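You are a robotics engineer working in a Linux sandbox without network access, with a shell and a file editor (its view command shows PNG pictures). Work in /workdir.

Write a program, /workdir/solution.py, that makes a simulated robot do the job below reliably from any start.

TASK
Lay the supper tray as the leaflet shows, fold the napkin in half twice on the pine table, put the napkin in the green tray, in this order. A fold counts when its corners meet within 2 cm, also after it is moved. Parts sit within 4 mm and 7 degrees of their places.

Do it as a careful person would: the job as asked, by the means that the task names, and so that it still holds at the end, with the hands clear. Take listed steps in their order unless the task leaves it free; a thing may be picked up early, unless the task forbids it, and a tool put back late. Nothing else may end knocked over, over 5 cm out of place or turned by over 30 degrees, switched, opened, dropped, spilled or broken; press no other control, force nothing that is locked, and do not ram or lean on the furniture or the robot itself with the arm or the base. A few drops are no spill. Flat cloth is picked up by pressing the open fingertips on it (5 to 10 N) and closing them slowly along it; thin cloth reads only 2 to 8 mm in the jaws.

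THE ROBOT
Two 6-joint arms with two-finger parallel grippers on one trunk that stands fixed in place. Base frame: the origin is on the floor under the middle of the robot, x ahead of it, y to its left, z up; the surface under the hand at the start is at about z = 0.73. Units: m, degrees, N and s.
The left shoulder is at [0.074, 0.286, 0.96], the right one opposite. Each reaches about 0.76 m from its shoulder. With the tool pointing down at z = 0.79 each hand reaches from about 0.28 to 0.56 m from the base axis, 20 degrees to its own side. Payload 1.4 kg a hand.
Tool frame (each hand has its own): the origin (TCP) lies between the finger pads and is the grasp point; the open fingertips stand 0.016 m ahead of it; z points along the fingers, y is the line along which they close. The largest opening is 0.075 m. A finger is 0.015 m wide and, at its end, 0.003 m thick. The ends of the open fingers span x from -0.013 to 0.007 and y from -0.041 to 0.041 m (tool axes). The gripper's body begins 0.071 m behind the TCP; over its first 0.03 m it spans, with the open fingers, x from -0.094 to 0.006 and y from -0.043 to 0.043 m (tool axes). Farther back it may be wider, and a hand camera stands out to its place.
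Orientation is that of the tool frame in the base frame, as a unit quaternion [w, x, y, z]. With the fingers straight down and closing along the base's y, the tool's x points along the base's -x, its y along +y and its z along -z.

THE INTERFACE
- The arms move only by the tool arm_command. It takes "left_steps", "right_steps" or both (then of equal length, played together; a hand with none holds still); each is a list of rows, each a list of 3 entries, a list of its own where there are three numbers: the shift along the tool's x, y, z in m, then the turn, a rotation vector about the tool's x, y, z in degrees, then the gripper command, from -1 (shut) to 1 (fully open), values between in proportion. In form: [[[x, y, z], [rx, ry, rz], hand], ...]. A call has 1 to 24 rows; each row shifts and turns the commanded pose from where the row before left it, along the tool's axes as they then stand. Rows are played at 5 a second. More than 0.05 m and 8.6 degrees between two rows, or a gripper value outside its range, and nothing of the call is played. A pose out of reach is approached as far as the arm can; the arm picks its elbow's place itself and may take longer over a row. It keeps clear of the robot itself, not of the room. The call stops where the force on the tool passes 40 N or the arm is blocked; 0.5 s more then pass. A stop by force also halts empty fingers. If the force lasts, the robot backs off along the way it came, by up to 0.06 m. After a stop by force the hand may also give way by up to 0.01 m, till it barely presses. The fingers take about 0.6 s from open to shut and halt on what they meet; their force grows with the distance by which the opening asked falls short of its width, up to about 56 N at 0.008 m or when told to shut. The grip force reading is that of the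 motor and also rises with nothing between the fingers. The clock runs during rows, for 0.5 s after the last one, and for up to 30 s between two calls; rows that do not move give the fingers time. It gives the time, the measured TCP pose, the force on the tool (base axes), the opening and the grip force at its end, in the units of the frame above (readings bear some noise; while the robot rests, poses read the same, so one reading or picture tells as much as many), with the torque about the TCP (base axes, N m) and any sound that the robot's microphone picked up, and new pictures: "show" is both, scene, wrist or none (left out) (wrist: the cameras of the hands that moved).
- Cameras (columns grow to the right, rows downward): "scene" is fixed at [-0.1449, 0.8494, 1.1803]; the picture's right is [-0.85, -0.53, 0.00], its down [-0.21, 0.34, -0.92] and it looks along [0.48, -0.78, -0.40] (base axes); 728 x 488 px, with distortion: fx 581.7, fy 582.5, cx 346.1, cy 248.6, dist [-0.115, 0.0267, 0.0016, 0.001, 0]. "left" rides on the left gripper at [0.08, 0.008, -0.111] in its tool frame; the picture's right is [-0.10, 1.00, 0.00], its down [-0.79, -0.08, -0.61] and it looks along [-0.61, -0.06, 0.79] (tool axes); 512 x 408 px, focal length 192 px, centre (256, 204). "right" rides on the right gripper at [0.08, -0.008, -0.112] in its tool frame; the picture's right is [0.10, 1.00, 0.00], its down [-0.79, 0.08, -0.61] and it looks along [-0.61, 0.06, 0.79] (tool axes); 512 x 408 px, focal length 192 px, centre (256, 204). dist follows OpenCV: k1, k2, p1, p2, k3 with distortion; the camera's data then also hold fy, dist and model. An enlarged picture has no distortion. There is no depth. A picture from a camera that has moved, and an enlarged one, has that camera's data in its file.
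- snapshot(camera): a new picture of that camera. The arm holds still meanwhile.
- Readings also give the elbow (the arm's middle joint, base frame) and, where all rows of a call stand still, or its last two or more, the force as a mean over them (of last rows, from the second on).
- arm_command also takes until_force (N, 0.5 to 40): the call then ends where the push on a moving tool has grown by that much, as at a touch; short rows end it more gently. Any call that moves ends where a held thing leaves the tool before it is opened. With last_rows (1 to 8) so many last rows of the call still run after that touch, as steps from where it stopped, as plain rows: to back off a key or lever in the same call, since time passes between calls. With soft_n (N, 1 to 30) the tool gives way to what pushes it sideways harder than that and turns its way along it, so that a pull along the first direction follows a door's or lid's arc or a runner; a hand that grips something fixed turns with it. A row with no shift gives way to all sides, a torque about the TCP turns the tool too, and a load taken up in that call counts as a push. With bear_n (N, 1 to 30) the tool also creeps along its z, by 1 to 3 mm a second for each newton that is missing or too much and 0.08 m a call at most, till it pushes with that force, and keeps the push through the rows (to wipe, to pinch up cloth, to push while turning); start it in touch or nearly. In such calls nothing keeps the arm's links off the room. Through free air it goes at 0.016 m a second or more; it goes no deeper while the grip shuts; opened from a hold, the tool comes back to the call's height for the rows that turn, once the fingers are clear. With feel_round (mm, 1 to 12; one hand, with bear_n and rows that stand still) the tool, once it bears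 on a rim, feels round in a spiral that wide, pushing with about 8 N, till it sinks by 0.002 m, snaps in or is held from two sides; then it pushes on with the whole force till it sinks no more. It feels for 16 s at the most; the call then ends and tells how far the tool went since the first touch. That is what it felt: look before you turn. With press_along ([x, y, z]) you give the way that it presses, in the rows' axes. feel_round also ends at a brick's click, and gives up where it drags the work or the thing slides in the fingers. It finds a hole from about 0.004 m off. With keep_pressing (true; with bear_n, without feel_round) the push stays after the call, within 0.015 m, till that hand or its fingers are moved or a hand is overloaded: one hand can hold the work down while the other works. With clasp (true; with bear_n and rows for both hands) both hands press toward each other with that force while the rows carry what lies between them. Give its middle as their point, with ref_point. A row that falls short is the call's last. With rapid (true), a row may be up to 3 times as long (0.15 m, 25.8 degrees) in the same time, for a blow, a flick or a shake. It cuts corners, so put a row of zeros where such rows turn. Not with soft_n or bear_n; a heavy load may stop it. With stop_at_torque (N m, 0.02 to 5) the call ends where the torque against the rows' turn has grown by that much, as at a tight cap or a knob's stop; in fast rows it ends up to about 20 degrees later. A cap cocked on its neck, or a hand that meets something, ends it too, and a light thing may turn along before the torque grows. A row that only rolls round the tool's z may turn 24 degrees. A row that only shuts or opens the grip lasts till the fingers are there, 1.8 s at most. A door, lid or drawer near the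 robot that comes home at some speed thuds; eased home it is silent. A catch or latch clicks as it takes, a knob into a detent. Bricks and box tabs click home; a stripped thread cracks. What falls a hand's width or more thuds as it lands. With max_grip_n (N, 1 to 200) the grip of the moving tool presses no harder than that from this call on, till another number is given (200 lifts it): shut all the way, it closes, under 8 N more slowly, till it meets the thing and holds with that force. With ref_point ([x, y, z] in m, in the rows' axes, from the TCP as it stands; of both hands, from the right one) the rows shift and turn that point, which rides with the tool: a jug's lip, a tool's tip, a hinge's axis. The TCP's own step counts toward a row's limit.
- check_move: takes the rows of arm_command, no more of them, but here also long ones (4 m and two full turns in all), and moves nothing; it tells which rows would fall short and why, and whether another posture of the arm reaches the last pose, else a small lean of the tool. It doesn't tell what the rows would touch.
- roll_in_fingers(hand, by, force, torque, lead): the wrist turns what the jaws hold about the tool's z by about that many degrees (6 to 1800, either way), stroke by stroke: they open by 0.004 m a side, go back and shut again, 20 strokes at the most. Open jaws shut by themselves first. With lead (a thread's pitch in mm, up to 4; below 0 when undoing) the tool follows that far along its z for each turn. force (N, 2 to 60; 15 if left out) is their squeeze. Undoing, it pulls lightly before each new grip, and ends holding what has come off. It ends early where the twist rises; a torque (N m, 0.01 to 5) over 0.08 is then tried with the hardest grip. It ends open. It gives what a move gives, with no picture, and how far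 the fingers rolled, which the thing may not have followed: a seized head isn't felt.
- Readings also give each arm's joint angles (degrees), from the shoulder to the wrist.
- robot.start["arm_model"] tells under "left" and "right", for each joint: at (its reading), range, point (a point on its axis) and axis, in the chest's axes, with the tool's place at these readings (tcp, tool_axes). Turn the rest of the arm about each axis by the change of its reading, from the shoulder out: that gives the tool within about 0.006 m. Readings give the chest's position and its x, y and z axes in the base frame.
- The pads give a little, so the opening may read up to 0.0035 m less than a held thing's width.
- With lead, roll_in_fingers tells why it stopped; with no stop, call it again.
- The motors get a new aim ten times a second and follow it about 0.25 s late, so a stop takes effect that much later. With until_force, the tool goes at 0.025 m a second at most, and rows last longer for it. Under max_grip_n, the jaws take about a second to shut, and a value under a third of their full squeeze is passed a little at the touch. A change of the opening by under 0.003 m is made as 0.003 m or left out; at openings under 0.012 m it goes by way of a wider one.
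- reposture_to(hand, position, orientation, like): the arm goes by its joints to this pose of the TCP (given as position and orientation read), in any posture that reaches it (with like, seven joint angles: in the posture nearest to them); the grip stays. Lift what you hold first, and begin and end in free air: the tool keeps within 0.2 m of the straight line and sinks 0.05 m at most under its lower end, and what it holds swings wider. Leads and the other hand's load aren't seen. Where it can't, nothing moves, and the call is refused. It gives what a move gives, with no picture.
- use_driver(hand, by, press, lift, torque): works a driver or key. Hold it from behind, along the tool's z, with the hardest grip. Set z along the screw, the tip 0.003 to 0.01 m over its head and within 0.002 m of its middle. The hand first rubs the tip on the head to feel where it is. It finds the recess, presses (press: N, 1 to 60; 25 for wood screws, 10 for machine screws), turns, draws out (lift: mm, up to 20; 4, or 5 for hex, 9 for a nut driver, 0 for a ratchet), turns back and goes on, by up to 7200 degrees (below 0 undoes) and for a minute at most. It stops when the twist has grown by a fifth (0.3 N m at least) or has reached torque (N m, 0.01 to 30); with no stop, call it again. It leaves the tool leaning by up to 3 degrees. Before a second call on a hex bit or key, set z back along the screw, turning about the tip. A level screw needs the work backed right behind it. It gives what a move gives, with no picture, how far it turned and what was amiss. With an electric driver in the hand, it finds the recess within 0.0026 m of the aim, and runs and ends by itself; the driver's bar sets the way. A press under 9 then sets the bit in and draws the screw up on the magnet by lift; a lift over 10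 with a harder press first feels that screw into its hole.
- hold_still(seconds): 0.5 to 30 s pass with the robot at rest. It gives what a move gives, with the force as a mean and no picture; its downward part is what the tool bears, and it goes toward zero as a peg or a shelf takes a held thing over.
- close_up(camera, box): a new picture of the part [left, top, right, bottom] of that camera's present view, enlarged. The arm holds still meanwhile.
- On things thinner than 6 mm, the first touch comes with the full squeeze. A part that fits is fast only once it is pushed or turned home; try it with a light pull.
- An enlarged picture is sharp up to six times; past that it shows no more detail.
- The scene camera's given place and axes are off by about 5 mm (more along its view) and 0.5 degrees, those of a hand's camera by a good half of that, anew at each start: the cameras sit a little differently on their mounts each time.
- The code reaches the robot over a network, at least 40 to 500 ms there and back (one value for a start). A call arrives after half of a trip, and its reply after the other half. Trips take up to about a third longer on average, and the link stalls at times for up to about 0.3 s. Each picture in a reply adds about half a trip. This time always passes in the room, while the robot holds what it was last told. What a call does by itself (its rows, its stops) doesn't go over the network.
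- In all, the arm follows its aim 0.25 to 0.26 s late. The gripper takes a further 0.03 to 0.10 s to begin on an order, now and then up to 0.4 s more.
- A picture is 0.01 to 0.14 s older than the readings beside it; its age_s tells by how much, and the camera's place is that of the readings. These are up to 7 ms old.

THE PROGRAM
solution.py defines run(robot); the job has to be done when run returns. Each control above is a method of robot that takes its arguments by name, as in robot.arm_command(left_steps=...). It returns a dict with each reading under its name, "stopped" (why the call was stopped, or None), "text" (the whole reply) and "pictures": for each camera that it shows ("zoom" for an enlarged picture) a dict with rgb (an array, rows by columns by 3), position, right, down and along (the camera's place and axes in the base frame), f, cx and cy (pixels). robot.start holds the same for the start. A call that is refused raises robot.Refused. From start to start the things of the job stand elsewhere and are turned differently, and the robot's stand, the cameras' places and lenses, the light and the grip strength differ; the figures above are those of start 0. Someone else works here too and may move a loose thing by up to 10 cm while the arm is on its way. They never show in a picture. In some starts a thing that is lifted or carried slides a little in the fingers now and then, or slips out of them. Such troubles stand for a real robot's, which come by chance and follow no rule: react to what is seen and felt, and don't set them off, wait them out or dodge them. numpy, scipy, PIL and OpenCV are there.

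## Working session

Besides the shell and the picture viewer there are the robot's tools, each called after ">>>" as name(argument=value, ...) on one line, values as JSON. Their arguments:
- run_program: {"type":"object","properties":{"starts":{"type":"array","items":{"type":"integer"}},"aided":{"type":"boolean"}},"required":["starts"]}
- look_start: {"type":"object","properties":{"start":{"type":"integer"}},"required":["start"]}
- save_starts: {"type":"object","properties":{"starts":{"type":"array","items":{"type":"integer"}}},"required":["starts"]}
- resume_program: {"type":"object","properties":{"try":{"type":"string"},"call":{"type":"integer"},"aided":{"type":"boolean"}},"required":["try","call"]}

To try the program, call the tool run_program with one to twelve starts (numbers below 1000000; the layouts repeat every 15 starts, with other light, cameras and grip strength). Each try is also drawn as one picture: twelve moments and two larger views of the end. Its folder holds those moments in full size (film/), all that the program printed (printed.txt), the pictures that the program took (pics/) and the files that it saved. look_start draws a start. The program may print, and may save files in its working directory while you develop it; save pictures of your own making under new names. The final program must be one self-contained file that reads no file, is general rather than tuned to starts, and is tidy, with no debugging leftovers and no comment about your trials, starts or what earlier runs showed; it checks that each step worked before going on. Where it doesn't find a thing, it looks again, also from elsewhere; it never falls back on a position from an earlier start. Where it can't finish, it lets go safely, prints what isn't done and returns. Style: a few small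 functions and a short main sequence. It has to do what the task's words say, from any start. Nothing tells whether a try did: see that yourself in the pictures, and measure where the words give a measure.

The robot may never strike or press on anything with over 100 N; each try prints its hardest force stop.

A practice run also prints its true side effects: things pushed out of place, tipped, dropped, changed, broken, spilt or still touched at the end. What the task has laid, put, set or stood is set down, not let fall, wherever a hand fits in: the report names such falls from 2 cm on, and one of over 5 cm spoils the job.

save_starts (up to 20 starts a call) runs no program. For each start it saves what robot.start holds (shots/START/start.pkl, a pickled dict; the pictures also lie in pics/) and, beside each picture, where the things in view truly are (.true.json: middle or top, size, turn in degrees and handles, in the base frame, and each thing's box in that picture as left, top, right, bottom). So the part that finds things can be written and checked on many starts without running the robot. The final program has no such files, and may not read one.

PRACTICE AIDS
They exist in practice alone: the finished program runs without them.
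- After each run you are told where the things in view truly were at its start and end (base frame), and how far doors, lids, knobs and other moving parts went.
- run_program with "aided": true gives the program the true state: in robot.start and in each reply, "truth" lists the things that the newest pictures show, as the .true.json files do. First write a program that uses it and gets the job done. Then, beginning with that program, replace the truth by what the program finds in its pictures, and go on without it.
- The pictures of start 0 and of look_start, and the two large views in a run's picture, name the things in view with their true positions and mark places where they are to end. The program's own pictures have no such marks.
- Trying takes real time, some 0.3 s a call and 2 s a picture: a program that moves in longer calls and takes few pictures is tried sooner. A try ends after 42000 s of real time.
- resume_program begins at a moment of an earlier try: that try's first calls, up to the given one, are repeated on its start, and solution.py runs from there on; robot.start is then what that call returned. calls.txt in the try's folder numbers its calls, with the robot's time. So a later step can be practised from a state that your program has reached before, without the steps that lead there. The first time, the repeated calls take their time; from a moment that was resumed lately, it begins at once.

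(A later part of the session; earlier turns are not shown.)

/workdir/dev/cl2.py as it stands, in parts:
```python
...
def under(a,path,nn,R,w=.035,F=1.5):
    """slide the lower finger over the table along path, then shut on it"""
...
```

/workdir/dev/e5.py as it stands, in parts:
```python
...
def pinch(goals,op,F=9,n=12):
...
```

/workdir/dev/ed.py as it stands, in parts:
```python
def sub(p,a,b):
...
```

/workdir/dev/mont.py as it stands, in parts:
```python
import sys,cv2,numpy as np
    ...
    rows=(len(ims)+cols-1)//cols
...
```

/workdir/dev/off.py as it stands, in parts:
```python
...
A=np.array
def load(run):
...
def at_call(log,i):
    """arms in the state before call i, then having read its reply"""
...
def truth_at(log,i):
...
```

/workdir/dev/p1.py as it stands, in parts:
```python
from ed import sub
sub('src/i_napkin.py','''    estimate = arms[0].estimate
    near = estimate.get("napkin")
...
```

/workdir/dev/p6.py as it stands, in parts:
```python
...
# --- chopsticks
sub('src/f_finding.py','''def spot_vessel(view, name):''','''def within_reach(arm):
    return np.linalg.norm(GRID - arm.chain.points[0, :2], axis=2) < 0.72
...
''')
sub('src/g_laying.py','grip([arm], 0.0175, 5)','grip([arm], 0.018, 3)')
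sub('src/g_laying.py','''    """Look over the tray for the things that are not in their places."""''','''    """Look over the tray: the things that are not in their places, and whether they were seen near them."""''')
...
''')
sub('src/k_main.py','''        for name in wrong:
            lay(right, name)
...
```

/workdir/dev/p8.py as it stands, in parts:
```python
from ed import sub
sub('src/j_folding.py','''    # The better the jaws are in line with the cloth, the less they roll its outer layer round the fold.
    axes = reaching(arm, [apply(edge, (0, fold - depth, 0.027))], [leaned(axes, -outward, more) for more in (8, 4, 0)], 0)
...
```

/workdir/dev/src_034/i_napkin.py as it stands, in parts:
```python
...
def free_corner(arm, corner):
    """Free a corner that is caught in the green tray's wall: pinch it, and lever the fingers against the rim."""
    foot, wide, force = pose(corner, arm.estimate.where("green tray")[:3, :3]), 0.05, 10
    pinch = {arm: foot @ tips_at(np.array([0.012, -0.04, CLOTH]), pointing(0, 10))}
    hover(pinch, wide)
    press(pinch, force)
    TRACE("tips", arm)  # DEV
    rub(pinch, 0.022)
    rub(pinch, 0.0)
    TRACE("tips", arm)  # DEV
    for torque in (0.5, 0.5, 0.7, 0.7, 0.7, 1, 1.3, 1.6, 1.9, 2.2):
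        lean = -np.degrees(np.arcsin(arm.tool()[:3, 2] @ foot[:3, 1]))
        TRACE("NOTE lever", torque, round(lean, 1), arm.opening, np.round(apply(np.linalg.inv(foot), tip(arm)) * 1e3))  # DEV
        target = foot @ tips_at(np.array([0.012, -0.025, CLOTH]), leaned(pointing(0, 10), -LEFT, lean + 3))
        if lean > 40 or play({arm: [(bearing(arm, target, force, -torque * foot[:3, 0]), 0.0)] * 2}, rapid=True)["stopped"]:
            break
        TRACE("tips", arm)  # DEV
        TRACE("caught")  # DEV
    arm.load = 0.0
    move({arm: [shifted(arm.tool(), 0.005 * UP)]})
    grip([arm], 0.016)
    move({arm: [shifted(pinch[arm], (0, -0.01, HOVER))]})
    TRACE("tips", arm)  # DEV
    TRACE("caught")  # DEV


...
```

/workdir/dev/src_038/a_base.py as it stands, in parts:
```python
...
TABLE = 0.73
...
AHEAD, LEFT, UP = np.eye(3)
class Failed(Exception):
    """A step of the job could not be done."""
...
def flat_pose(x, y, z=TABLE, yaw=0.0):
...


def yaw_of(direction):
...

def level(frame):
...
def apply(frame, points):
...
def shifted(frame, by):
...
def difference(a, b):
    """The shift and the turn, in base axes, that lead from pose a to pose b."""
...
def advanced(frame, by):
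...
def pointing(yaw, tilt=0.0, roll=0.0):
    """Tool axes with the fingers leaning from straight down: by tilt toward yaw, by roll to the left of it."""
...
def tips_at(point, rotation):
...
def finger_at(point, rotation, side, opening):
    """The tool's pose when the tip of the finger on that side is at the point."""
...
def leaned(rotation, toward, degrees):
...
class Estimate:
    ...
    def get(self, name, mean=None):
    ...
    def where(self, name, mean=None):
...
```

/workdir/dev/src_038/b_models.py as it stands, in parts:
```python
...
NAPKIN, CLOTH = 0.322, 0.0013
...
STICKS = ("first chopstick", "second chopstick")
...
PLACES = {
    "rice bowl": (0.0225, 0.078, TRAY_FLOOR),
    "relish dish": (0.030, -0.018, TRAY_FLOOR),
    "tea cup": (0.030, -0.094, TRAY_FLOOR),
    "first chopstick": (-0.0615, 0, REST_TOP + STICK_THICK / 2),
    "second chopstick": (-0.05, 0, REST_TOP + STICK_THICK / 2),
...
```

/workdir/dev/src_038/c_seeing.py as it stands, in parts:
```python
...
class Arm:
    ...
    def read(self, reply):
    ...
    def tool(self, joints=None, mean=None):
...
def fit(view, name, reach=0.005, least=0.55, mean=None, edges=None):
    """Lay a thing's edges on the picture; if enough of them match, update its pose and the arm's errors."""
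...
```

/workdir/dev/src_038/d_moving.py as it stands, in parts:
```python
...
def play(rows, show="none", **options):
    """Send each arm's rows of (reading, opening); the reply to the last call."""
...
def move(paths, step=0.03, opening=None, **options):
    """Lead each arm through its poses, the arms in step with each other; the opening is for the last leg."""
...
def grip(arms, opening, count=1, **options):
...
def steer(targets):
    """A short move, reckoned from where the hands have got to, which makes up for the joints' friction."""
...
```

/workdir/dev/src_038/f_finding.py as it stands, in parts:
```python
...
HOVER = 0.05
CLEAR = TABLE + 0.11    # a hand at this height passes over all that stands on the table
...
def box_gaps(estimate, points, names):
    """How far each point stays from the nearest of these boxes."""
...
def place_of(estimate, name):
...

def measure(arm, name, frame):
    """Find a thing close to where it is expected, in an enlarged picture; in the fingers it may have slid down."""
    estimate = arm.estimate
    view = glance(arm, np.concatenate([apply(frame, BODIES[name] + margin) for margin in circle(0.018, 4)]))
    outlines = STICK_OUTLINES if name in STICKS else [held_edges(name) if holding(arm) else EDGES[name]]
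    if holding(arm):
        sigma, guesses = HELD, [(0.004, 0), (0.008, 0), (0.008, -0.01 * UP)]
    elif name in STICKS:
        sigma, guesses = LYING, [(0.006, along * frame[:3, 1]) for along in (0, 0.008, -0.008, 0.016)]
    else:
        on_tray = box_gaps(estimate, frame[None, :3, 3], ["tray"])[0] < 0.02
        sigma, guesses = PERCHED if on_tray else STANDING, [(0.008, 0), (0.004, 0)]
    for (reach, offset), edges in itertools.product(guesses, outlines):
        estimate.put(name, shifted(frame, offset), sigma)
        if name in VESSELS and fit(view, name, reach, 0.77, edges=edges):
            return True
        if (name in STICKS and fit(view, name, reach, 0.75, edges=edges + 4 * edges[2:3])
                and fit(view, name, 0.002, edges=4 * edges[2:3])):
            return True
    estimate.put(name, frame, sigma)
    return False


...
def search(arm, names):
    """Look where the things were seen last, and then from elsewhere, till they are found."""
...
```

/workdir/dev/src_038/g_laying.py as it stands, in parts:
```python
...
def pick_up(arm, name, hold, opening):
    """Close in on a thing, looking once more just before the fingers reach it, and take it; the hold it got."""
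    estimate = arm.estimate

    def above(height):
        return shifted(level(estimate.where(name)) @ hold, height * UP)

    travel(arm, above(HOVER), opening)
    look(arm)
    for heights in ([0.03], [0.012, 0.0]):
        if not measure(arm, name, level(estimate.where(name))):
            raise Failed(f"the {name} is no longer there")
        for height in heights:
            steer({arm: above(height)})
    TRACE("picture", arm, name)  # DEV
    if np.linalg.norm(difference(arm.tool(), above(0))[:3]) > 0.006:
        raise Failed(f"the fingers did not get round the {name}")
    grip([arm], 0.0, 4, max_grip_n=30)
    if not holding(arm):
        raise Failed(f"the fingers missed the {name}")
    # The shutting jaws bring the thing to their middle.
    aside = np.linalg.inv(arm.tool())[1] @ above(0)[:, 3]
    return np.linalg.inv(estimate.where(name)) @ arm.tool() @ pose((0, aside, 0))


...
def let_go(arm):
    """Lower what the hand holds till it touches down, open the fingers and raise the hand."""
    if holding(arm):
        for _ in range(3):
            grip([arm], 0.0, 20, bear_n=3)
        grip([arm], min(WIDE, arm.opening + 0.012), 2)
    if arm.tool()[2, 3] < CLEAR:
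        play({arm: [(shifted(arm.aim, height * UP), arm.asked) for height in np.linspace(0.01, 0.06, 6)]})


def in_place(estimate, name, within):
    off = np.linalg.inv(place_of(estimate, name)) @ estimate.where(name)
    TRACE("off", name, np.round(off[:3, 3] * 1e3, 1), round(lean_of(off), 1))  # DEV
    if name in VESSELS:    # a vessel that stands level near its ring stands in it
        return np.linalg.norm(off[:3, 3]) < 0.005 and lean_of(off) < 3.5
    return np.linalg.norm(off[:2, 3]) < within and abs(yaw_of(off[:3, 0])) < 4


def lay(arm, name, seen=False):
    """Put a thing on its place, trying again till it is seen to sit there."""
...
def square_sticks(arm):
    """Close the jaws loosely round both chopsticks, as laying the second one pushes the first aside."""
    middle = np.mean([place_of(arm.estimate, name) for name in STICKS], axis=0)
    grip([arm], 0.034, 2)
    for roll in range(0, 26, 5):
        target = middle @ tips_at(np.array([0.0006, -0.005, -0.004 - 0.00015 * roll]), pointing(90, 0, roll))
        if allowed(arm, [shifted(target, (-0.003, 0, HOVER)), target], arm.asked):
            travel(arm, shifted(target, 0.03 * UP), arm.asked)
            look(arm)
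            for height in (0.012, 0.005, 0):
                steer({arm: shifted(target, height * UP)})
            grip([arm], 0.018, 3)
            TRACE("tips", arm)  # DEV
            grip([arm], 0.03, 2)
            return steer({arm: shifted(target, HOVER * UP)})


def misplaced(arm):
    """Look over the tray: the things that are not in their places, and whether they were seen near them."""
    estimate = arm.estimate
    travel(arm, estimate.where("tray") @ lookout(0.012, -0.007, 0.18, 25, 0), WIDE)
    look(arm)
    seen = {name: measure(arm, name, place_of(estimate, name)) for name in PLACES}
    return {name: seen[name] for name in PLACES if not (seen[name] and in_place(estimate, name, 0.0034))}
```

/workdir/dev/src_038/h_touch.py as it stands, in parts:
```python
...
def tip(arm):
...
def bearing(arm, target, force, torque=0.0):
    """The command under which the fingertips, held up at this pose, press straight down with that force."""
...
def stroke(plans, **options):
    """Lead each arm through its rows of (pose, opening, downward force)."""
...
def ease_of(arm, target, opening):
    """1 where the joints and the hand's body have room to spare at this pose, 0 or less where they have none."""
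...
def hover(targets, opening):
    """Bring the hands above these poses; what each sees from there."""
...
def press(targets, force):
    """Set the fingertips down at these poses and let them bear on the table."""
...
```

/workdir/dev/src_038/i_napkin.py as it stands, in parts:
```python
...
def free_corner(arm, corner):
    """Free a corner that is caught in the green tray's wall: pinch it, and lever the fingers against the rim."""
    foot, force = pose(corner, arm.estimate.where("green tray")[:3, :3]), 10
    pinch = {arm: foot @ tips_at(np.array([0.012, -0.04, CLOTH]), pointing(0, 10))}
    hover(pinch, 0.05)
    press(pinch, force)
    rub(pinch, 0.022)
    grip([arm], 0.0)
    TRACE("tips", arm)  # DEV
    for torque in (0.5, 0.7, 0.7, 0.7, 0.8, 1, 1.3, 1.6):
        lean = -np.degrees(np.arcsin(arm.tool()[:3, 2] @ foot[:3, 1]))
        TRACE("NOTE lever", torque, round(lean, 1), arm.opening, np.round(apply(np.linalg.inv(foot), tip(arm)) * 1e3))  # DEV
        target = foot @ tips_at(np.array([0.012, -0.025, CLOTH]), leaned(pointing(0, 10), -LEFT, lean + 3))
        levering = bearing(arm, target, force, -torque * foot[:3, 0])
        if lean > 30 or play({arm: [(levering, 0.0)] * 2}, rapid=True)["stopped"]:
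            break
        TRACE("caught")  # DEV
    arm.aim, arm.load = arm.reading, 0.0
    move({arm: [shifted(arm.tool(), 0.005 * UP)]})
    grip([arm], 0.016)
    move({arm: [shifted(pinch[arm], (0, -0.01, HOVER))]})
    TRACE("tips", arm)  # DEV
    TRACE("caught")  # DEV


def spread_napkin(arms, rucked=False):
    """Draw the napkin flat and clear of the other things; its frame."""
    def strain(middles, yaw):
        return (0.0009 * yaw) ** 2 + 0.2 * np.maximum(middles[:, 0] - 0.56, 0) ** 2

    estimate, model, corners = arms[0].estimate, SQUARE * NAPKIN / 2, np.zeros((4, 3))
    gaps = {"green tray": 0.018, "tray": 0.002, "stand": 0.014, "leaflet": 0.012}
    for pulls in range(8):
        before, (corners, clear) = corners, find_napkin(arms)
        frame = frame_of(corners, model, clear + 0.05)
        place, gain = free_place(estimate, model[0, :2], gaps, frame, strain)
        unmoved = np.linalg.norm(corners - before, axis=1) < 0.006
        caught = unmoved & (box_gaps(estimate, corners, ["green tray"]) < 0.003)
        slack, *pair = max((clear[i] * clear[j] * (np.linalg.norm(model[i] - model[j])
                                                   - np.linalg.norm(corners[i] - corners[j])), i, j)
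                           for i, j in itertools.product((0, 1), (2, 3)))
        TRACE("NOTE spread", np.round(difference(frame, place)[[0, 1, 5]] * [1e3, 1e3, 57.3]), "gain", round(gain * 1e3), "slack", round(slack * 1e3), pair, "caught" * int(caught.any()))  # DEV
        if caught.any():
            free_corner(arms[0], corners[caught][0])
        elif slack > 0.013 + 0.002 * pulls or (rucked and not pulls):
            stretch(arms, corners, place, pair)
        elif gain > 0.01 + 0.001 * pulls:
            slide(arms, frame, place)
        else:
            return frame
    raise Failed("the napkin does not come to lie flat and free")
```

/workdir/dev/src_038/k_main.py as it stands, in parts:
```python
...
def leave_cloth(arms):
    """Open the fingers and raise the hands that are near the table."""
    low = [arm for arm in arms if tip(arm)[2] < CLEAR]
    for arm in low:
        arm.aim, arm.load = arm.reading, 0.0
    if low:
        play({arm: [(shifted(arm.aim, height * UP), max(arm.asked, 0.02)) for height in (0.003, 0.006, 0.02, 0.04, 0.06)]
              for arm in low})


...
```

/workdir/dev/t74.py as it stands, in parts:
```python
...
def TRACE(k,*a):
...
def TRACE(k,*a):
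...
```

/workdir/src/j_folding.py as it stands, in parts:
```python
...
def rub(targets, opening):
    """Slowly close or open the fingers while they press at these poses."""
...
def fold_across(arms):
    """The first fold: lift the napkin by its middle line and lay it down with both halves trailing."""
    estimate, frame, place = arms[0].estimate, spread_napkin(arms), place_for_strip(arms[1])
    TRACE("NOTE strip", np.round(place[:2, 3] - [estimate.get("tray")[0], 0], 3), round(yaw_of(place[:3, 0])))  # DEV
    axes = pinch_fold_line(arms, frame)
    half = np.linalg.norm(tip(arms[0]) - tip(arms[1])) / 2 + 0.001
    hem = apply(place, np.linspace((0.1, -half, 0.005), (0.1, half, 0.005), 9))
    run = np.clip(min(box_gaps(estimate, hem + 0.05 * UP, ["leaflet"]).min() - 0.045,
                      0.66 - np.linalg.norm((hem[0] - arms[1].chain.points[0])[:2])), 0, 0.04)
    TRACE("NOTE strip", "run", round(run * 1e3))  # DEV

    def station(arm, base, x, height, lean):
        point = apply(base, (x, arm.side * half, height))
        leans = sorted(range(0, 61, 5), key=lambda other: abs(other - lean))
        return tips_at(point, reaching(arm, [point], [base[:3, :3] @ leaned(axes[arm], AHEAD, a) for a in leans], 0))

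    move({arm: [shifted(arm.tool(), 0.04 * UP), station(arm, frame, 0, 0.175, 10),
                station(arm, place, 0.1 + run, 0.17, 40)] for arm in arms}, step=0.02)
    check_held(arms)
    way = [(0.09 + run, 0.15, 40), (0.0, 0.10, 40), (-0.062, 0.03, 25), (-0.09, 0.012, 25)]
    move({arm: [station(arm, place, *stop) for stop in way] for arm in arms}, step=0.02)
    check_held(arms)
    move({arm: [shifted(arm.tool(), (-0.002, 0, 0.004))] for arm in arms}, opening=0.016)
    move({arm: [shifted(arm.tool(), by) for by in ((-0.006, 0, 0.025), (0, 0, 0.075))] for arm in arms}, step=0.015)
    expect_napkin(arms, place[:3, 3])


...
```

```bash
cd /workdir && cat dev/off.py; cat dev/lay.py dev/e24.py; cat dev/nap.py; ls runs | tail -15; ls runs/038_start199
```

```text
"""offline helpers: exec the sources, draw fits"""
import glob,pickle,sys,time,json
from mont import mont
SHOWN=[];VERB=[True]
def TRACE(kind,*a):
    if kind=='fit':
        view,name,mean,points,pixels,found,matched,res=a
        TRACE.last=(name,len(found),int(found.sum()),int(matched),round(float(np.median(abs(res))),2))
        if VERB[0]: print('   fit',*TRACE.last)
        if not hasattr(view,'im'): view.im=cv2.resize(np.uint8(np.clip(view.rgb[...,::-1],0,255)),None,fx=2,fy=2,interpolation=cv2.INTER_CUBIC); SHOWN.append(view.im)
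        u=view.pixels(apply(view.arm.estimate.where(name,mean),points),view.camera(mean))
        for p,q,f in zip(u,pixels,found):
            cv2.circle(view.im,tuple(np.int32(p*2+1).tolist()),2 if view.f<250 else 5,(255,255,0) if f else (255,0,255),-1)
            if f: cv2.circle(view.im,tuple(np.int32(q*2+1).tolist()),1,(0,0,255),-1)
    elif VERB[0]: print('  ',kind,*a)
for f in sorted(glob.glob('/workdir/src/*.py')): exec(compile(open(f).read(),f,'exec'))
np.set_printoptions(linewidth=200,suppress=True,precision=4)
A=np.array
def load(run):
    log=pickle.load(open('/workdir/runs/'+run+'/log.pkl','rb'))
    for l in log:
        for p in (l[2].get('pictures') or {}).values():
            if p['rgb'].ndim==1: p['rgb']=cv2.imdecode(p['rgb'],1)
    return log
def arm_str(a):
    e=a.estimate.get(a.hand); return ' '.join(str(np.round(v,1)) for v in(np.degrees(e[:6]),e[6:9]*1e3,e[9:12]*1e3,e[12:15]*1e3,np.degrees(e[15:])))
class Replay:
    class Refused(Exception): pass
    def __init__(s,log): s.log=log; s.i=0; s.start=log[0][2]
    def __getattr__(s,n):
        def f(**k):
            s.i+=1; assert s.log[s.i][0]==n,(s.i,n,s.log[s.i][0]); return s.log[s.i][2]
        return f
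def at_call(log,i):
    """arms in the state before call i, then having read its reply"""
    e,st,extra=pickle.loads(log[i][3]); est=Estimate(); r=Replay(log); r.i=i; arms={h:Arm(r,h,est) for h in HANDS}; est.__dict__.update(e)
    for a,d in zip(arms.values(),st):
        a.__dict__.update(d)
        if a.hand+'_position' in log[i][2]: a.read(log[i][2])
    return arms
def view_at(log,i,h=None):
    arms=at_call(log,i); h=log[i][1].get('camera',h); P=log[i][2]['pictures']
    return View(arms[h],P.get('zoom') or P[h])
def truth_at(log,i):
    T={}
    for l in log[:i+1]:
        st=[t for t in l[2].get('truth') or [] if t['name']=='long chopstick']
        if st: T['sticks']=st
        for t in l[2].get('truth') or []: T[t['name']]=t
    return T
LAY=A([(.33,-.28,.49,.31),(.28,-.28,.29,.30),(.33,-.34,.37,.23),(.28,-.28,.36,.33),(.38,-.34,.42,.27),(.38,-.28,.41,.30),(.33,-.34,.44,.25),(.38,-.28,.48,.30),(.28,-.28,.35,.32),(.38,-.28,.45,.30),(.38,-.39,.41,.20),(.28,-.28,.30,.33),(.28,-.39,.41,.20),(.28,-.28,.35,.32),(.33,-.39,.37,.21)])
NAP=A([(.53,.02),(.42,.04),(.46,0),(.42,.04),(.57,0),(.56,.02),(.48,-.03),(.51,.04),(.49,.02),(.54,.05),(.52,-.04),(.45,.05),(.46,-.04),(.45,.03),(.52,-.05)])
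def layout(r):
    T=r.T; return int(np.linalg.norm(np.c_[LAY,NAP]-[*T['supper tray']['centre'][:2],*T['green tray']['centre'][:2],*T['napkin']['centre'][:2]],axis=1).argmin())
V={}

_side_of = side_of
def side_of(view, frame):
    near, far, edge = _side_of(view, frame)
    if V.get('reject') and view.arm.hand == 'left' and view.arm.asked < 0.001:
        V['reject'] = False; print('   NOTE forced reject'); far -= 0.02
    return near, far, edge
def main(r):
    V['reject'] = layout(r) % 2 == 1
    _run(r)
import sys,re,glob,ast,numpy as np
run=sys.argv[1]; only=sys.argv[2:]
for d in sorted(glob.glob(f'/workdir/runs/{run}_start*'),key=lambda s:int(s.split('start')[-1])):
    s=d.split('start')[-1]
    if only and s not in only: continue
    print('==',s,'layout',int(s)%15); call=0
    for l in open(d+'/out.txt'):
        m=re.match(r'#(\d+)',l)
        if m: call=int(m[1])
        m=re.match(r'  napkin (\w+) (\[\[.*\]\]) (\S+) (\S+)',l)
        if m and m[1]!='seen':
            c=np.array(ast.literal_eval(m[2]))*1e3
            if m[1] in('gathered','pinched'): print('  #%d %-8s sides'%(call,m[1]),np.linalg.norm(c[1]-c[2]).round(),np.linalg.norm(c[0]-c[3]).round(),'top',m[3])
            elif m[1] in('FOLD1','scooped'): print('  #%d %-8s'%(call,m[1]),'c2-c1',(c[2]-c[1]).round().astype(int),'c3-c0',(c[3]-c[0]).round().astype(int),'top',m[3])
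            else: print('  #%d %-8s'%(call,m[1]),'c0',c[0].round().astype(int),*['c%d%s'%(i,(c[i]-c[0]).round().astype(int)) for i in(1,2,3)],'max',int(max(np.linalg.norm(a-b) for a in c for b in c)),'top',m[3])
        elif re.search(r'HELD|Trying|Failed:|Not done|Error|NOTE (end|edge|right|inside|swept|variant)',l): print('     ',l.strip()[:120])
037_start60
037_start68
037_start71
038_start196
038_start197
038_start198
038_start199
038_start200
038_start201
038_start203
038_start204
038_start205
038_start207
038_start208
038_start209
calls.txt
film
film.png
log.pkl
out.txt
pics
printed.txt
solution.py
```

```bash
cd /workdir && for d in runs/035_start169 runs/036_start184 runs/038_start199; do echo == $d; grep -E "lever|spread|corners|caught" $d/out.txt | sed -n '13,30p' | cut -c1-160; done; echo; grep -h -B1 -E "picture|snapshot" runs/038_start20[0-9]/out.txt | grep steer | awk '{gsub(/[\[\]]/," "); print $4}' | sort -n | awk '{a[NR]=$1} END{print NR, a[1],a[2],a[int(NR*.05)],a[int(NR*.5)],a[int(NR*.95)],a[NR-1],a[NR]}'
```

```text
== runs/035_start169
   NOTE lever 0.8 20.7 0.0038 [ 11. -39.   7.]
   NOTE caught [ -15. -111.   14.] [0.426, 0.255, 0.745] -80.0 0
   NOTE lever 1 27.0 0.0018 [ 11. -40.   8.]
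   NOTE caught [ -15. -113.   13.] [0.426, 0.255, 0.745] -80.0 0
   NOTE lever 1.3 34.1 0.0018 [ 11. -41.  10.]
   NOTE caught [ -19. -107.    2.] [0.419, 0.264, 0.745] -82.0 0
   corners [[735, 160], [417, 167], [392, -131], [707, -166]] [1, 0, 0, 1]
   NOTE spread [  3. -20.   7.] gain 67 slack 0 [1, 3] 
   corners [[728, 160], [417, 158], [413, -157], [730, -169]] [1, 1, 1, 1]
   NOTE spread [-7. -8.  3.] gain 10 slack 8 [0, 2] 
   corners [[730, 160], [419, 160], [415, -157], [732, -169]] [1, 1, 1, 1]
   NOTE spread [-10.  -8.   3.] gain 11 slack 8 [0, 2] 
   corners [[720, 156], [407, 146], [411, -169], [728, -173]] [1, 1, 1, 1]
   NOTE spread [-2.  0.  1.] gain 1 slack 7 [1, 2] 
   corners [[625, 77], [464, 62], [494, -264], [650, -257]] [1, 1, 1, 1]
   corners [[678, -31], [497, -100], [490, -255], [645, -254]] [1, 1, 1, 1]
Trying again: the napkin's corners do not meet
   corners [[676, -31], [499, -98], [490, -255], [647, -254]] [1, 1, 1, 1]
== runs/036_start184
   NOTE lever 0.8 19.0 0.0019 [ 12. -35.   6.]
   NOTE caught [ -16. -103.    5.] [0.425, 0.256, 0.745] -80.0 0
   NOTE lever 1 24.2 0.0019 [ 12. -36.   8.]
   NOTE caught [ -16. -104.    5.] [0.425, 0.256, 0.745] -80.0 0
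   NOTE lever 1.3 29.6 0.0023 [ 12. -37.   9.]
   NOTE caught [ -15. -105.    5.] [0.425, 0.256, 0.745] -80.0 0
   NOTE lever 1.6 35.8 0.0023 [ 11. -38.  12.]
   NOTE caught [ -21. -106.    1.] [0.423, 0.259, 0.745] -81.0 0
   corners [[735, 173], [419, 167], [397, -131], [717, -159]] [1, 0, 0, 1]
   NOTE spread [  3. -23.   7.] gain 71 slack 0 [1, 3] caught
   NOTE lever 0.5 -0.4 0.0027 [ 14. -39.   6.]
   NOTE caught [ -15. -119.    1.] [0.421, 0.266, 0.745] -82.0 0
   NOTE lever 0.7 5.2 0.0027 [ 14. -37.   6.]
   NOTE caught [ -15. -120.    1.] [0.421, 0.266, 0.745] -82.0 0
   NOTE lever 0.7 11.2 0.0027 [ 14. -37.   5.]
   NOTE caught [ -15. -120.    1.] [0.421, 0.266, 0.745] -82.0 0
   NOTE lever 0.7 16.6 0.0027 [ 14. -35.   5.]
   NOTE caught [ -15. -121.    1.] [0.421, 0.266, 0.745] -82.0 0
== runs/038_start199
   NOTE lever 0.8 20.5 0.0017 [ 12. -33.   4.]
   NOTE caught [ -16. -103.    5.] [0.428, 0.265, 0.745] -79.0 0
   NOTE lever 1 25.9 0.0017 [ 12. -34.   6.]
   NOTE caught [ -16. -103.    5.] [0.428, 0.265, 0.745] -79.0 0
   NOTE lever 1.3 31.0 0.0017 [ 11. -35.   8.]
   NOTE caught [ -17. -103.    5.] [0.424, 0.266, 0.745] -80.0 0
   corners [[721, 175], [409, 171], [394, -129], [707, -154]] [1, 0, 0, 1]
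   NOTE spread [ 15. -19.   6.] gain 80 slack 0 [1, 3] 
   corners [[728, 172], [419, 168], [421, -153], [738, -153]] [1, 0, 1, 1]
   NOTE spread [-6. -9.  3.] gain 11 slack 8 [0, 2] 
   corners [[726, 172], [417, 168], [421, -153], [736, -153]] [1, 0, 1, 1]
   NOTE spread [-4. -9.  3.] gain 11 slack 10 [0, 2] 
   corners [[721, 172], [420, 169], [423, -156], [736, -155]] [1, 0, 1, 1]
   NOTE spread [-3. -8.  2.] gain 9 slack 12 [0, 2] caught
   NOTE lever 0.5 -1.0 0.0031 [  8. -34.   5.]
   NOTE caught [ -15. -103.    5.] [0.424, 0.265, 0.745] -81.0 0
   NOTE lever 0.7 4.2 0.0028 [  9. -31.   5.]
   NOTE caught [ -15. -103.    5.] [0.424, 0.265, 0.745] -81.0 0

161 -6.3 -5.8 -4.2 -0.1 2.4 6. 6.1
```

```bash
cd /workdir/dev && cat > t85.py <<'E'
from off import *
import re
for run in ('035_start169','036_start184','038_start199'):
    try: log=load(run)
    except Exception as e: print(run,e); continue
    L=open('/workdir/runs/'+run+'/out.txt').read().split('\n'); call=0; n=0
    for l in L:
        m=re.match(r'#(\d+)',l)
        if m: call=int(m[1])
        if 'NOTE lever' in l and n<9:
            n+=1
            arms=at_call(log,call); a=arms['left']; g=a.estimate.where('green tray'); T=truth_at(log,call)
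            gt=flat_pose(*T['green tray']['centre'][:2],TABLE,T['green tray']['yaw']+90)
            print(run,call,l.strip()[11:],'| tip in tray',np.round(apply(np.linalg.inv(g),tip(a))*1e3),'est-true',np.round(difference(gt,g)[:2]*1e3),'F',log[call][2].get('left_force'))
    print(np.round(apply(np.linalg.inv(gt),T['napkin']['own_corners'])*1e3), T['green tray']['size'])
E
python3 t85.py; grep -n "close_up" ../runs/038_start199/out.txt | sed -n '1,60p' | grep "126, 70" | head
```

```text
035_start169 [Errno 2] No such file or directory: '/workdir/runs/035_start169/log.pkl'
036_start184 120 0.5 -1.2 0.0042 [ 11. -35.   4.] | tip in tray [  -2. -139.    4.] est-true [-10.   7.] F None
036_start184 121 0.7 3.8 0.0019 [ 11. -33.   4.] | tip in tray [  -2. -137.    4.] est-true [-8. 16.] F [0.3, 0.4, 10.4]
036_start184 122 0.7 8.9 0.0019 [ 11. -33.   5.] | tip in tray [  -2. -137.    5.] est-true [-8. 16.] F [0.1, -0.5, 10.1]
036_start184 123 0.7 14.0 0.0019 [ 12. -34.   5.] | tip in tray [  -1. -138.    5.] est-true [-8. 16.] F [0.0, -1.8, 10.4]
036_start184 124 0.8 19.0 0.0019 [ 12. -35.   6.] | tip in tray [  -1. -139.    6.] est-true [-8. 16.] F [1.3, -0.5, 10.7]
036_start184 125 1 24.2 0.0019 [ 12. -36.   8.] | tip in tray [  -1. -140.    8.] est-true [-8. 16.] F [0.5, -2.1, 9.4]
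036_start184 126 1.3 29.6 0.0023 [ 12. -37.   9.] | tip in tray [  -1. -141.    9.] est-true [-8. 16.] F [-0.2, -2.2, 10.6]
036_start184 127 1.6 35.8 0.0023 [ 11. -38.  12.] | tip in tray [  -2. -142.   12.] est-true [-8. 16.] F [1.1, -1.8, 10.6]
036_start184 138 0.5 -0.4 0.0027 [ 14. -39.   6.] | tip in tray [  -3. -142.    6.] est-true [-4.  5.] F None
[[ 215. -451.    1.]
 [ 296. -140.    1.]
 [ -16. -122.    0.]
 [ -79. -358.    1.]] [0.21, 0.21, 0.03]
038_start199 120 0.5 -0.9 0.0017 [ 10. -36.   5.] | tip in tray [  -3. -137.    5.] est-true [-9.  9.] F None
038_start199 121 0.7 4.7 0.0017 [ 11. -33.   5.] | tip in tray [  -3. -134.    5.] est-true [-9.  9.] F [-0.4, -0.4, 11.8]
038_start199 122 0.7 10.0 0.0017 [ 10. -33.   5.] | tip in tray [  -3. -135.    5.] est-true [-9.  9.] F [-0.3, 0.0, 10.8]
038_start199 123 0.7 15.2 0.0017 [ 11. -33.   4.] | tip in tray [  -2. -134.    4.] est-true [-10.  10.] F [0.1, 0.4, 10.1]
038_start199 124 0.8 20.5 0.0017 [ 12. -33.   4.] | tip in tray [  -2. -134.    4.] est-true [-10.  11.] F [0.3, 0.2, 9.7]
038_start199 125 1 25.9 0.0017 [ 12. -34.   6.] | tip in tray [  -2. -135.    6.] est-true [-10.  11.] F [1.9, -1.0, 11.7]
038_start199 126 1.3 31.0 0.0017 [ 11. -35.   8.] | tip in tray [  -2. -136.    8.] est-true [-10.  11.] F [-0.4, -0.9, 10.4]
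038_start199 243 0.5 -1.0 0.0031 [  8. -34.   5.] | tip in tray [  -8. -139.    5.] est-true [-6. 11.] F None
038_start199 244 0.7 4.2 0.0028 [  9. -31.   5.] | tip in tray [  -7. -136.    5.] est-true [-6. 11.] F [0.4, 0.3, 11.6]
[[ 226. -462.    1.]
 [ 288. -147.    1.]
 [ -15. -103.    5.]
 [ -81. -385.    1.]] [0.21, 0.21, 0.03]
258:#120 close_up {'camera': 'left', 'box': [126, 70, 386, 278]}
281:#130 close_up {'camera': 'left', 'box': [126, 70, 386, 278]}
462:#220 close_up {'camera': 'right', 'box': [126, 70, 386, 278]}
526:#243 close_up {'camera': 'left', 'box': [126, 70, 386, 278]}
552:#254 close_up {'camera': 'left', 'box': [126, 70, 386, 278]}
631:#278 close_up {'camera': 'right', 'box': [126, 70, 386, 278]}
635:#281 close_up {'camera': 'right', 'box': [126, 70, 386, 278]}
638:#283 close_up {'camera': 'right', 'box': [126, 70, 386, 278]}
648:#290 close_up {'camera': 'right', 'box': [126, 70, 386, 278]}
652:#293 close_up {'camera': 'right', 'box': [126, 70, 386, 278]}
```

```bash
cd /workdir && for d in runs/03[68]_start*; do s=${d##*start}; awk -v s=$s '/corners \[\[/{c=$0} /NOTE strip \[/{n=split(c,a,"]] "); printf "%s(%d):%s ", s, s%15, a[2]; exit}' $d/out.txt; done; echo; cd dev; python3 t84.py 036 038 2>&1 | tail -26 | cut -c1-150
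```

```text
180(0):[1, 1, 1, 1] 181(1):[1, 1, 1, 1] 182(2):[1, 1, 1, 1] 184(4):[1, 1, 1, 1] 185(5):[1, 1, 1, 1] 186(6):[1, 1, 1, 1] 187(7):[1, 1, 1, 1] 188(8):[1, 1, 1, 1] 189(9):[1, 1, 1, 1] 190(10):[1, 1, 1, 1] 191(11):[1, 1, 1, 1] 196(1):[1, 1, 1, 1] 197(2):[1, 1, 1, 1] 198(3):[1, 1, 1, 1] 199(4):[1, 1, 1, 1] 200(5):[1, 1, 1, 1] 201(6):[1, 1, 1, 1] 203(8):[1, 1, 1, 1] 205(10):[1, 1, 1, 1] 207(12):[1, 1, 1, 1] 208(13):[1, 1, 1, 1] 209(14):[1, 1, 1, 1] 
0 180 40 c3 rel tray -50 6 z seen 0 0 0 0 z pinched 0 0 0 0 sides 289.0 283.0 | c2-c1 -4 8 -1 c3-c0 -2 7 -1
1 181 40 c3 rel tray 10 -15 z seen 0 0 0 0 z pinched 0 0 0 0 sides 286.0 283.0 | c2-c1 -5 5 0 c3-c0 -5 8 -1
1 196 40 c3 rel tray 7 -21 z seen 0 0 0 0 z pinched 0 0 0 0 sides 284.0 281.0 | c2-c1 -3 4 0 c3-c0 -4 7 -1
2 182 15 c3 rel tray -67 0 z seen 0 0 0 14 z pinched 0 0 0 20 sides 287.0 280.0 | c2-c1 -10 7 0 c3-c0 -6 11 0
2 197 10 c3 rel tray -78 0 z seen 0 0 0 15 z pinched 0 0 0 15 sides 284.0 278.0 | c2-c1 0 1 -1 c3-c0 -39 3 0
3 198 40 c3 rel tray -50 32 z seen 0 0 0 0 z pinched 0 0 0 0 sides 287.0 279.0 | c2-c1 -3 5 -1 c3-c0 -18 29 -1
4 184 13 c3 rel tray -46 34 z seen 0 0 6 0 z pinched 0 0 6 0 sides 285.0 279.0 | c2-c1 -8 6 0 c3-c0 -7 14 0
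4 199 13 c3 rel tray -47 44 z seen 0 0 4 0 z pinched 0 0 4 0 sides 278.0 281.0 | c2-c1 -20 30 2 c3-c0 -4 41 0
5 185 0 c3 rel tray -59 1 z seen 0 0 0 0 z pinched 0 0 0 0 sides 288.0 281.0 | c2-c1 -4 4 -1 c3-c0 -6 8 0
5 200 0 c3 rel tray -67 1 z seen 0 0 0 0 z pinched 0 0 0 0 sides 289.0 280.0 | c2-c1 -8 6 0 c3-c0 -7 8 0
6 186 40 c3 rel tray 4 -32 z seen 0 0 0 0 z pinched 0 0 0 0 sides 284.0 278.0 | c2-c1 0 4 -1 c3-c0 -3 6 -1
6 201 40 c3 rel tray 5 -30 z seen 0 0 0 0 z pinched 0 0 0 0 sides 285.0 252.0 | c2-c1 2 1 -1 c3-c0 -15 0 0
7 187 3 c3 rel tray -103 8 z seen 0 1 0 0 z pinched 0 0 0 0 sides 287.0 281.0 | c2-c1 -2 0 0 c3-c0 -9 6 0
8 203 40 c3 rel tray -69 7 z seen 0 0 0 0 z pinched 0 0 0 0 sides 286.0 281.0 | c2-c1 -4 6 0 c3-c0 -6 9 0
9 189 0 c3 rel tray -78 6 z seen 0 0 0 0 z pinched 0 0 0 0 sides 287.0 281.0 | c2-c1 -4 3 0 c3-c0 -8 10 0
10 190 16 c3 rel tray -60 -2 z seen 0 0 0 0 z pinched 0 0 0 0 sides 283.0 276.0 | c2-c1 -42 18 1 c3-c0 -5 29 0
10 205 15 c3 rel tray -66 6 z seen 0 0 0 0 z pinched 0 0 0 0 sides 285.0 275.0 | c2-c1 -4 5 -1 c3-c0 -10 5 0
11 191 40 c3 rel tray -59 27 z seen 0 0 0 0 z pinched 0 0 0 0 sides 288.0 283.0 | c2-c1 -5 5 1 c3-c0 -7 8 0
12 207 40 c3 rel tray 5 -11 z seen 0 0 0 0 z pinched 0 0 0 0 sides 286.0 281.0 | c2-c1 -2 6 -1 c3-c0 -5 7 0
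13 208 40 c3 rel tray -47 24 z seen 0 0 0 0 z pinched 0 0 0 0 sides 287.0 280.0 | c2-c1 -4 5 0 c3-c0 -4 10 0
14 209 40 c3 rel tray -51 19 z seen 0 0 0 0 z pinched 0 0 0 0 sides 288.0 282.0 | c2-c1 -5 6 0 c3-c0 -3 8 -1
```

```bash
cd /workdir/dev && cat > p9.py <<'E'
from ed import sub
# 1 measure
sub('src/f_finding.py','def measure(arm, name, frame):','def measure(arm, name, frame, least=0.77):')
sub('src/f_finding.py','fit(view, name, reach, 0.77, edges=edges)','fit(view, name, reach, least, edges=edges)')
sub('src/g_laying.py','''        if not measure(arm, name, level(estimate.where(name))):
''','''        if not measure(arm, name, level(estimate.where(name)), 0.55):    # part of a rim may not stand out
''')
# 2 sticks
sub('src/g_laying.py','''def in_place(estimate, name, within):
    off = np.linalg.inv(place_of(estimate, name)) @ estimate.where(name)
''','''def in_place(estimate, name, within, across=1.0):
    """Whether a thing sits on its place; of a chopstick's offset across its length only that share counts."""
    off = np.linalg.inv(place_of(estimate, name)) @ estimate.where(name)
''')
sub('src/g_laying.py','np.linalg.norm(off[:2, 3]) < within and','np.hypot(across * off[0, 3], off[1, 3]) < within and')
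sub('src/g_laying.py','''    middle = np.mean([place_of(arm.estimate, name) for name in STICKS], axis=0)
''','''    middle = np.mean([place_of(arm.estimate, name) for name in STICKS], axis=0)
    apart = min(abs(difference(*map(arm.estimate.where, STICKS))[:3] @ middle[:3, 0]), 0.0115)
''')
sub('src/g_laying.py','''            for height in (0.012, 0.005, 0):
                steer({arm: shifted(target, height * UP)})
            grip([arm], 0.018, 3)
''','''            for height in (0.012, 0.005, 0, 0, 0):
                steer({arm: shifted(target, height * UP)})
                aside = abs(difference(arm.tool(), target)[:3] @ middle[:3, 0])
                if not height and aside < 0.001:
                    break
            TRACE("NOTE squeeze", round(apart * 1e3, 1), round(aside * 1e3, 1))  # DEV
            grip([arm], apart + 0.0065 + aside, 3)
''')
sub('src/g_laying.py','''def misplaced(arm):
    """Look over the tray: the things that are not in their places, and whether they were seen near them."""
''','''def misplaced(arm, within):
    """Look over the tray: the things that are not in their places."""
''')
sub('src/g_laying.py','''    seen = {name: measure(arm, name, place_of(estimate, name)) for name in PLACES}
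    return {name: seen[name] for name in PLACES if not (seen[name] and in_place(estimate, name, 0.0034))}
''','''    for name in [name for name in PLACES if not measure(arm, name, place_of(estimate, name))]:
        search(arm, [name])
    return [name for name in PLACES if not in_place(estimate, name, within)]
''')
sub('src/k_main.py','''    for _ in range(3):
        square_sticks(right)
        wrong = misplaced(right)
        for name, seen in wrong.items():
            lay(right, name, seen)
        TRACE("final", right)  # DEV
        if not wrong:
            break
''','''    for tries in range(6):
        square_sticks(right)
        wrong = misplaced(right, min(0.0034 + 0.0002 * tries, 0.004))
        TRACE("final", right)  # DEV
        if not wrong:
            return
        for name in wrong:
            if tries % 3 == 2 or not in_place(right.estimate, name, 0.0034, across=0.5):
                lay(right, name, seen=True)
    raise Failed(f"the {wrong[0]} is not in its place")
''')
# 3 lever
sub('src/i_napkin.py','''    pinch = {arm: foot @ tips_at(np.array([0.012, -0.04, CLOTH]), pointing(0, 10))}
    hover(pinch, 0.05)
    press(pinch, force)
    rub(pinch, 0.022)
    grip([arm], 0.0)
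''','''
    def beside_wall(opening, lean=0.0):
        return foot @ finger_at(np.array([0.012, -0.016, CLOTH]), leaned(pointing(0, 10), -LEFT, lean), LEFT, opening)

    hover({arm: beside_wall(0.05)}, 0.05)
    press({arm: beside_wall(0.05)}, force)
    stroke({arm: [(beside_wall(opening), opening, force) for opening in np.linspace(0.05, 0.018, 8)[1:]]})
    grip([arm], 0.0)
''')
sub('src/i_napkin.py','(0.5, 0.7, 0.7, 0.7, 0.8, 1, 1.3, 1.6)','(0.5, 0.7, 0.7, 0.7, 0.8, 1, 1.3, 1.6, 1.6)')
sub('src/i_napkin.py','''        target = foot @ tips_at(np.array([0.012, -0.025, CLOTH]), leaned(pointing(0, 10), -LEFT, lean + 3))
        levering = bearing(arm, target, force, -torque * foot[:3, 0])
        if lean > 30 or''','''        levering = bearing(arm, beside_wall(0, lean + 3), force, -torque * foot[:3, 0])
        if lean > 34 or''')
sub('src/i_napkin.py','''    arm.aim, arm.load = arm.reading, 0.0
    move({arm: [shifted(arm.tool(), 0.005 * UP)]})
    grip([arm], 0.016)
    move({arm: [shifted(pinch[arm], (0, -0.01, HOVER))]})
''','''    arm.load = 0.0
    move({arm: [shifted(arm.tool(), (0, -0.006, 0.008))]})
    grip([arm], 0.016)
    move({arm: [shifted(beside_wall(0.07), HOVER * UP)]})
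''')
sub('src/i_napkin.py','''        unmoved = np.linalg.norm(corners - before, axis=1) < 0.006
        caught = unmoved & (box_gaps(estimate, corners, ["green tray"]) < 0.003)
''','''        touching = box_gaps(estimate, corners, ["green tray"]) < 0.003
        caught = touching & (np.linalg.norm(corners - before, axis=1) < 0.006)
''')
sub('src/i_napkin.py','''            free_corner(arms[0], corners[caught][0])
''','''            free_corner(arms[0], corners[caught][0])
            corners = np.zeros((4, 3))    # only the next pull tells whether it is free
''')
sub('src/i_napkin.py','elif gain > 0.01 + 0.001 * pulls:','elif gain > 0.01 + 0.001 * pulls or touching.any():')
sub('src/k_main.py','''    low = [arm for arm in arms if tip(arm)[2] < CLEAR]
    for arm in low:
        arm.aim, arm.load = arm.reading, 0.0
    if low:
        play({arm: [(shifted(arm.aim, height * UP), max(arm.asked, 0.02)) for height in (0.003, 0.006, 0.02, 0.04, 0.06)]
              for arm in low})
''','''    rows = {}
    for arm in arms:
        if tip(arm)[2] < CLEAR:
            arm.load, eased = 0.0, advanced(arm.aim, difference(arm.aim, arm.reading) / 2)
            rows[arm] = [(eased, arm.asked)] + [(shifted(arm.reading, height * UP), max(arm.asked, 0.02))
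                                                for height in (0.003, 0.006, 0.02, 0.04, 0.06)]
    if rows:
        play(rows)
''')
# 5 arc
sub('src/j_folding.py','''    way = [(0.09 + run, 0.15, 40), (0.0, 0.10, 40), (-0.062, 0.03, 25), (-0.09, 0.012, 25)]
''','''    # On this arc the cloth stays taut, so its hems trail and can't buckle under.
    way = [(0.095 + run, 0.15, 40), (0.0, 0.128, 40), (-0.052, 0.085, 35), (-0.078, 0.035, 25), (-0.09, 0.012, 25)]
''')
E
python3 p9.py; sed -n '/^def take_by_fold/,/^def draw/p' ../src/j_folding.py | head -3; grep -nE "NOTE more|NOTE ends|HELD|drift (under|shut|press)|Trying" ../runs/038_start196/out.txt | tail -42 | head -14; grep -E "^#.*(l[0-9]+ )" ../runs/038_start196/out.txt | tail -50 | head -12 | cut -c1-120
```

```text
def take_by_fold(arm, edge):
    """Slide one finger under the fold at this frame's origin and shut the other on it; the hand's tilt."""
    wide, depth, lift, outward = 0.04, 0.019, 0.027, edge[:3, 1]
764:   drift press [-1.7 -0.4 -1.4][-0.2  0.6  0.1]
774:   drift press [-2.1 -2.2 -1.6][-0.   0.7 -0. ]
784:   drift press [-2.4 -0.1 -1.7][-0.3  0.4  0.2]
794:   NOTE more 8
796:   NOTE ends [-156.   12.]
799:   drift press [-2.5  0.3 -3.6][0.3 0.3 0. ]
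801:   drift under [ 2.2 -0.6  1.1][-0.3 -0.5  0.2]
804:   drift shut [-1.3 -0.7 -2.3][-0.1  0.   0.3]
806:   HELD 0.0
809:Trying again: the napkin is not in the fingers
820:   NOTE ends [-160.   -2.]
826:   drift press [-1.2 -0.5 -1.4][-0.   0.4  0. ]
836:   drift press [-1.5 -1.9 -1.4][ 0.1  0.3 -0.2]
846:   drift press [-2.7 -1.  -1.8][-0.1  0.8 -0.2]
#246 t=330.9 {'show': 'wrist'}  l3 [0.513 0.146 0.753] F[-0.1, -0.3, -0.2] o=1.7 g=60 r3 [ 0.528 -0.14   0.755] F[1.0, 0
#247 t=335.6   l18 [0.622 0.025 0.915] F[-5.7, 3.4, -1.1] o=1.7 g=60 r18 [ 0.627 -0.261  0.907] F[-2.0, 0.1, 0.4] o=1.7 
#248 t=339.8   l17 [0.398 0.014 0.761] F[0.3, -0.5, 0.5] o=1.7 g=60 r17 [ 0.406 -0.271  0.757] F[-1.2, -0.8, 1.0] o=1.7 
#249 t=341.2   l1 [0.396 0.016 0.76 ] F[1.3, 0.2, -0.1] o=15.7 g=0 r1 [ 0.403 -0.272  0.758] F[0.5, -0.3, -0.6] o=15.7 g
#250 t=343.1   l6 [0.395 0.018 0.827] F[-0.5, 1.0, 0.1] o=15.7 g=0 r6 [ 0.403 -0.273  0.831] F[-0.7, -0.5, -0.1] o=15.7 
#251 t=346.6 {'show': 'wrist'}  l14 [0.272 0.157 1.025] F[-0.9, 0.3, -0.5] o=75.0 g=0 r14 [ 0.271 -0.143  1.026] F[0.4, 
#252 t=348.3   l2 [0.3   0.203 1.017] F[0.6, -0.6, 0.7] o=75.0 g=0
#270 t=379.9 {'show': 'wrist'}  l11 [0.274 0.157 1.026] F[-0.3, -0.6, 0.3] o=75.0 g=0 r11 [ 0.27  -0.145  1.026] F[-0.3,
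#290 t=409.9 {'show': 'wrist'}  l18 [ 0.489 -0.13   0.813] F[-1.0, 0.2, 0.0] o=40.0 g=0
#291 t=411.1 {'max_grip_n': 200}  l2 [ 0.488 -0.121  0.789] F[0.3, -0.3, 0.6] o=40.0 g=0
#292 t=413.1   l6 [ 0.485 -0.118  0.758] F[-0.3, 1.4, 2.7] o=39.8 g=0
#293 t=414.9   l6 [ 0.49  -0.148  0.76 ] F[-3.7, 3.0, 1.4] o=40.0 g=0
```

```bash
cd /workdir/dev && cat > t86.py <<'E'
from off import *
import re,os
VERB[0]=False
for d in sorted(glob.glob('/workdir/runs/038_start*')):
    run=os.path.basename(d); call=0; at=None
    for l in open(d+'/out.txt'):
        m=re.match(r'#(\d+)',l)
        if m: call=int(m[1])
        if 'drift under' in l: at=call; break
    if not at: continue
    log=load(run); a=at_call(log,at)['left']; p=tip(a); p[2]=TABLE
    c=A(truth_at(log,at)['napkin']['own_corners']); yaw=yaw_of(c[0]-c[3]) if np.linalg.norm(c[0]-c[3])>.1 else 0
    R=a.tool()[:3,:3]
    edge=flat_pose(p[0],p[1]+.02,TABLE,6)
    out=[]
    for lean in (10,15,20,25,30,35,40):
        m=[min(ease_of(a,tips_at(apply(edge,(0,-.015,z)),edge[:3,:3]@leaned(pointing(0,t),-LEFT,lean)),.04) for z in (.002,.05)) for t in range(5,51,5)]
        out.append('%d:%.1f@%d'%(lean,max(m),5+5*np.argmax(m)))
    print(run,np.round(edge[:2,3],2),*out)
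E
python3 t86.py
```

```text
038_start196 [ 0.49 -0.13] 10:-0.5@35 15:0.4@30 20:1.0@25 25:1.0@20 30:1.0@15 35:1.0@10 40:1.0@5
038_start197 [ 0.54 -0.13] 10:-0.4@50 15:0.6@45 20:1.0@40 25:1.0@35 30:1.0@30 35:1.0@25 40:1.0@20
038_start198 [ 0.49 -0.13] 10:-0.0@30 15:0.7@25 20:1.0@20 25:1.0@15 30:1.0@10 35:1.0@5 40:1.0@5
038_start200 [ 0.6  -0.14] 10:-4.1@5 15:-4.1@5 20:-4.1@5 25:-4.1@5 30:-4.1@5 35:-1.4@45 40:-0.1@40
038_start201 [ 0.53 -0.14] 10:-4.1@5 15:-0.6@50 20:0.4@45 25:1.0@40 30:1.0@35 35:1.0@30 40:1.0@25
038_start203 [ 0.49 -0.13] 10:0.4@30 15:1.0@30 20:1.0@20 25:1.0@15 30:1.0@10 35:1.0@5 40:1.0@5
038_start205 [ 0.57 -0.12] 10:-4.1@5 15:-0.6@50 20:0.4@45 25:0.9@40 30:1.0@35 35:1.0@30 40:1.0@30
038_start207 [ 0.48 -0.13] 10:1.0@35 15:1.0@30 20:1.0@20 25:1.0@15 30:1.0@10 35:1.0@5 40:1.0@5
038_start208 [ 0.49 -0.13] 10:-0.2@35 15:0.9@30 20:1.0@25 25:1.0@20 30:1.0@15 35:1.0@10 40:1.0@5
038_start209 [ 0.53 -0.13] 10:0.9@45 15:1.0@40 20:1.0@30 25:1.0@25 30:1.0@20 35:1.0@15 40:1.0@10
```

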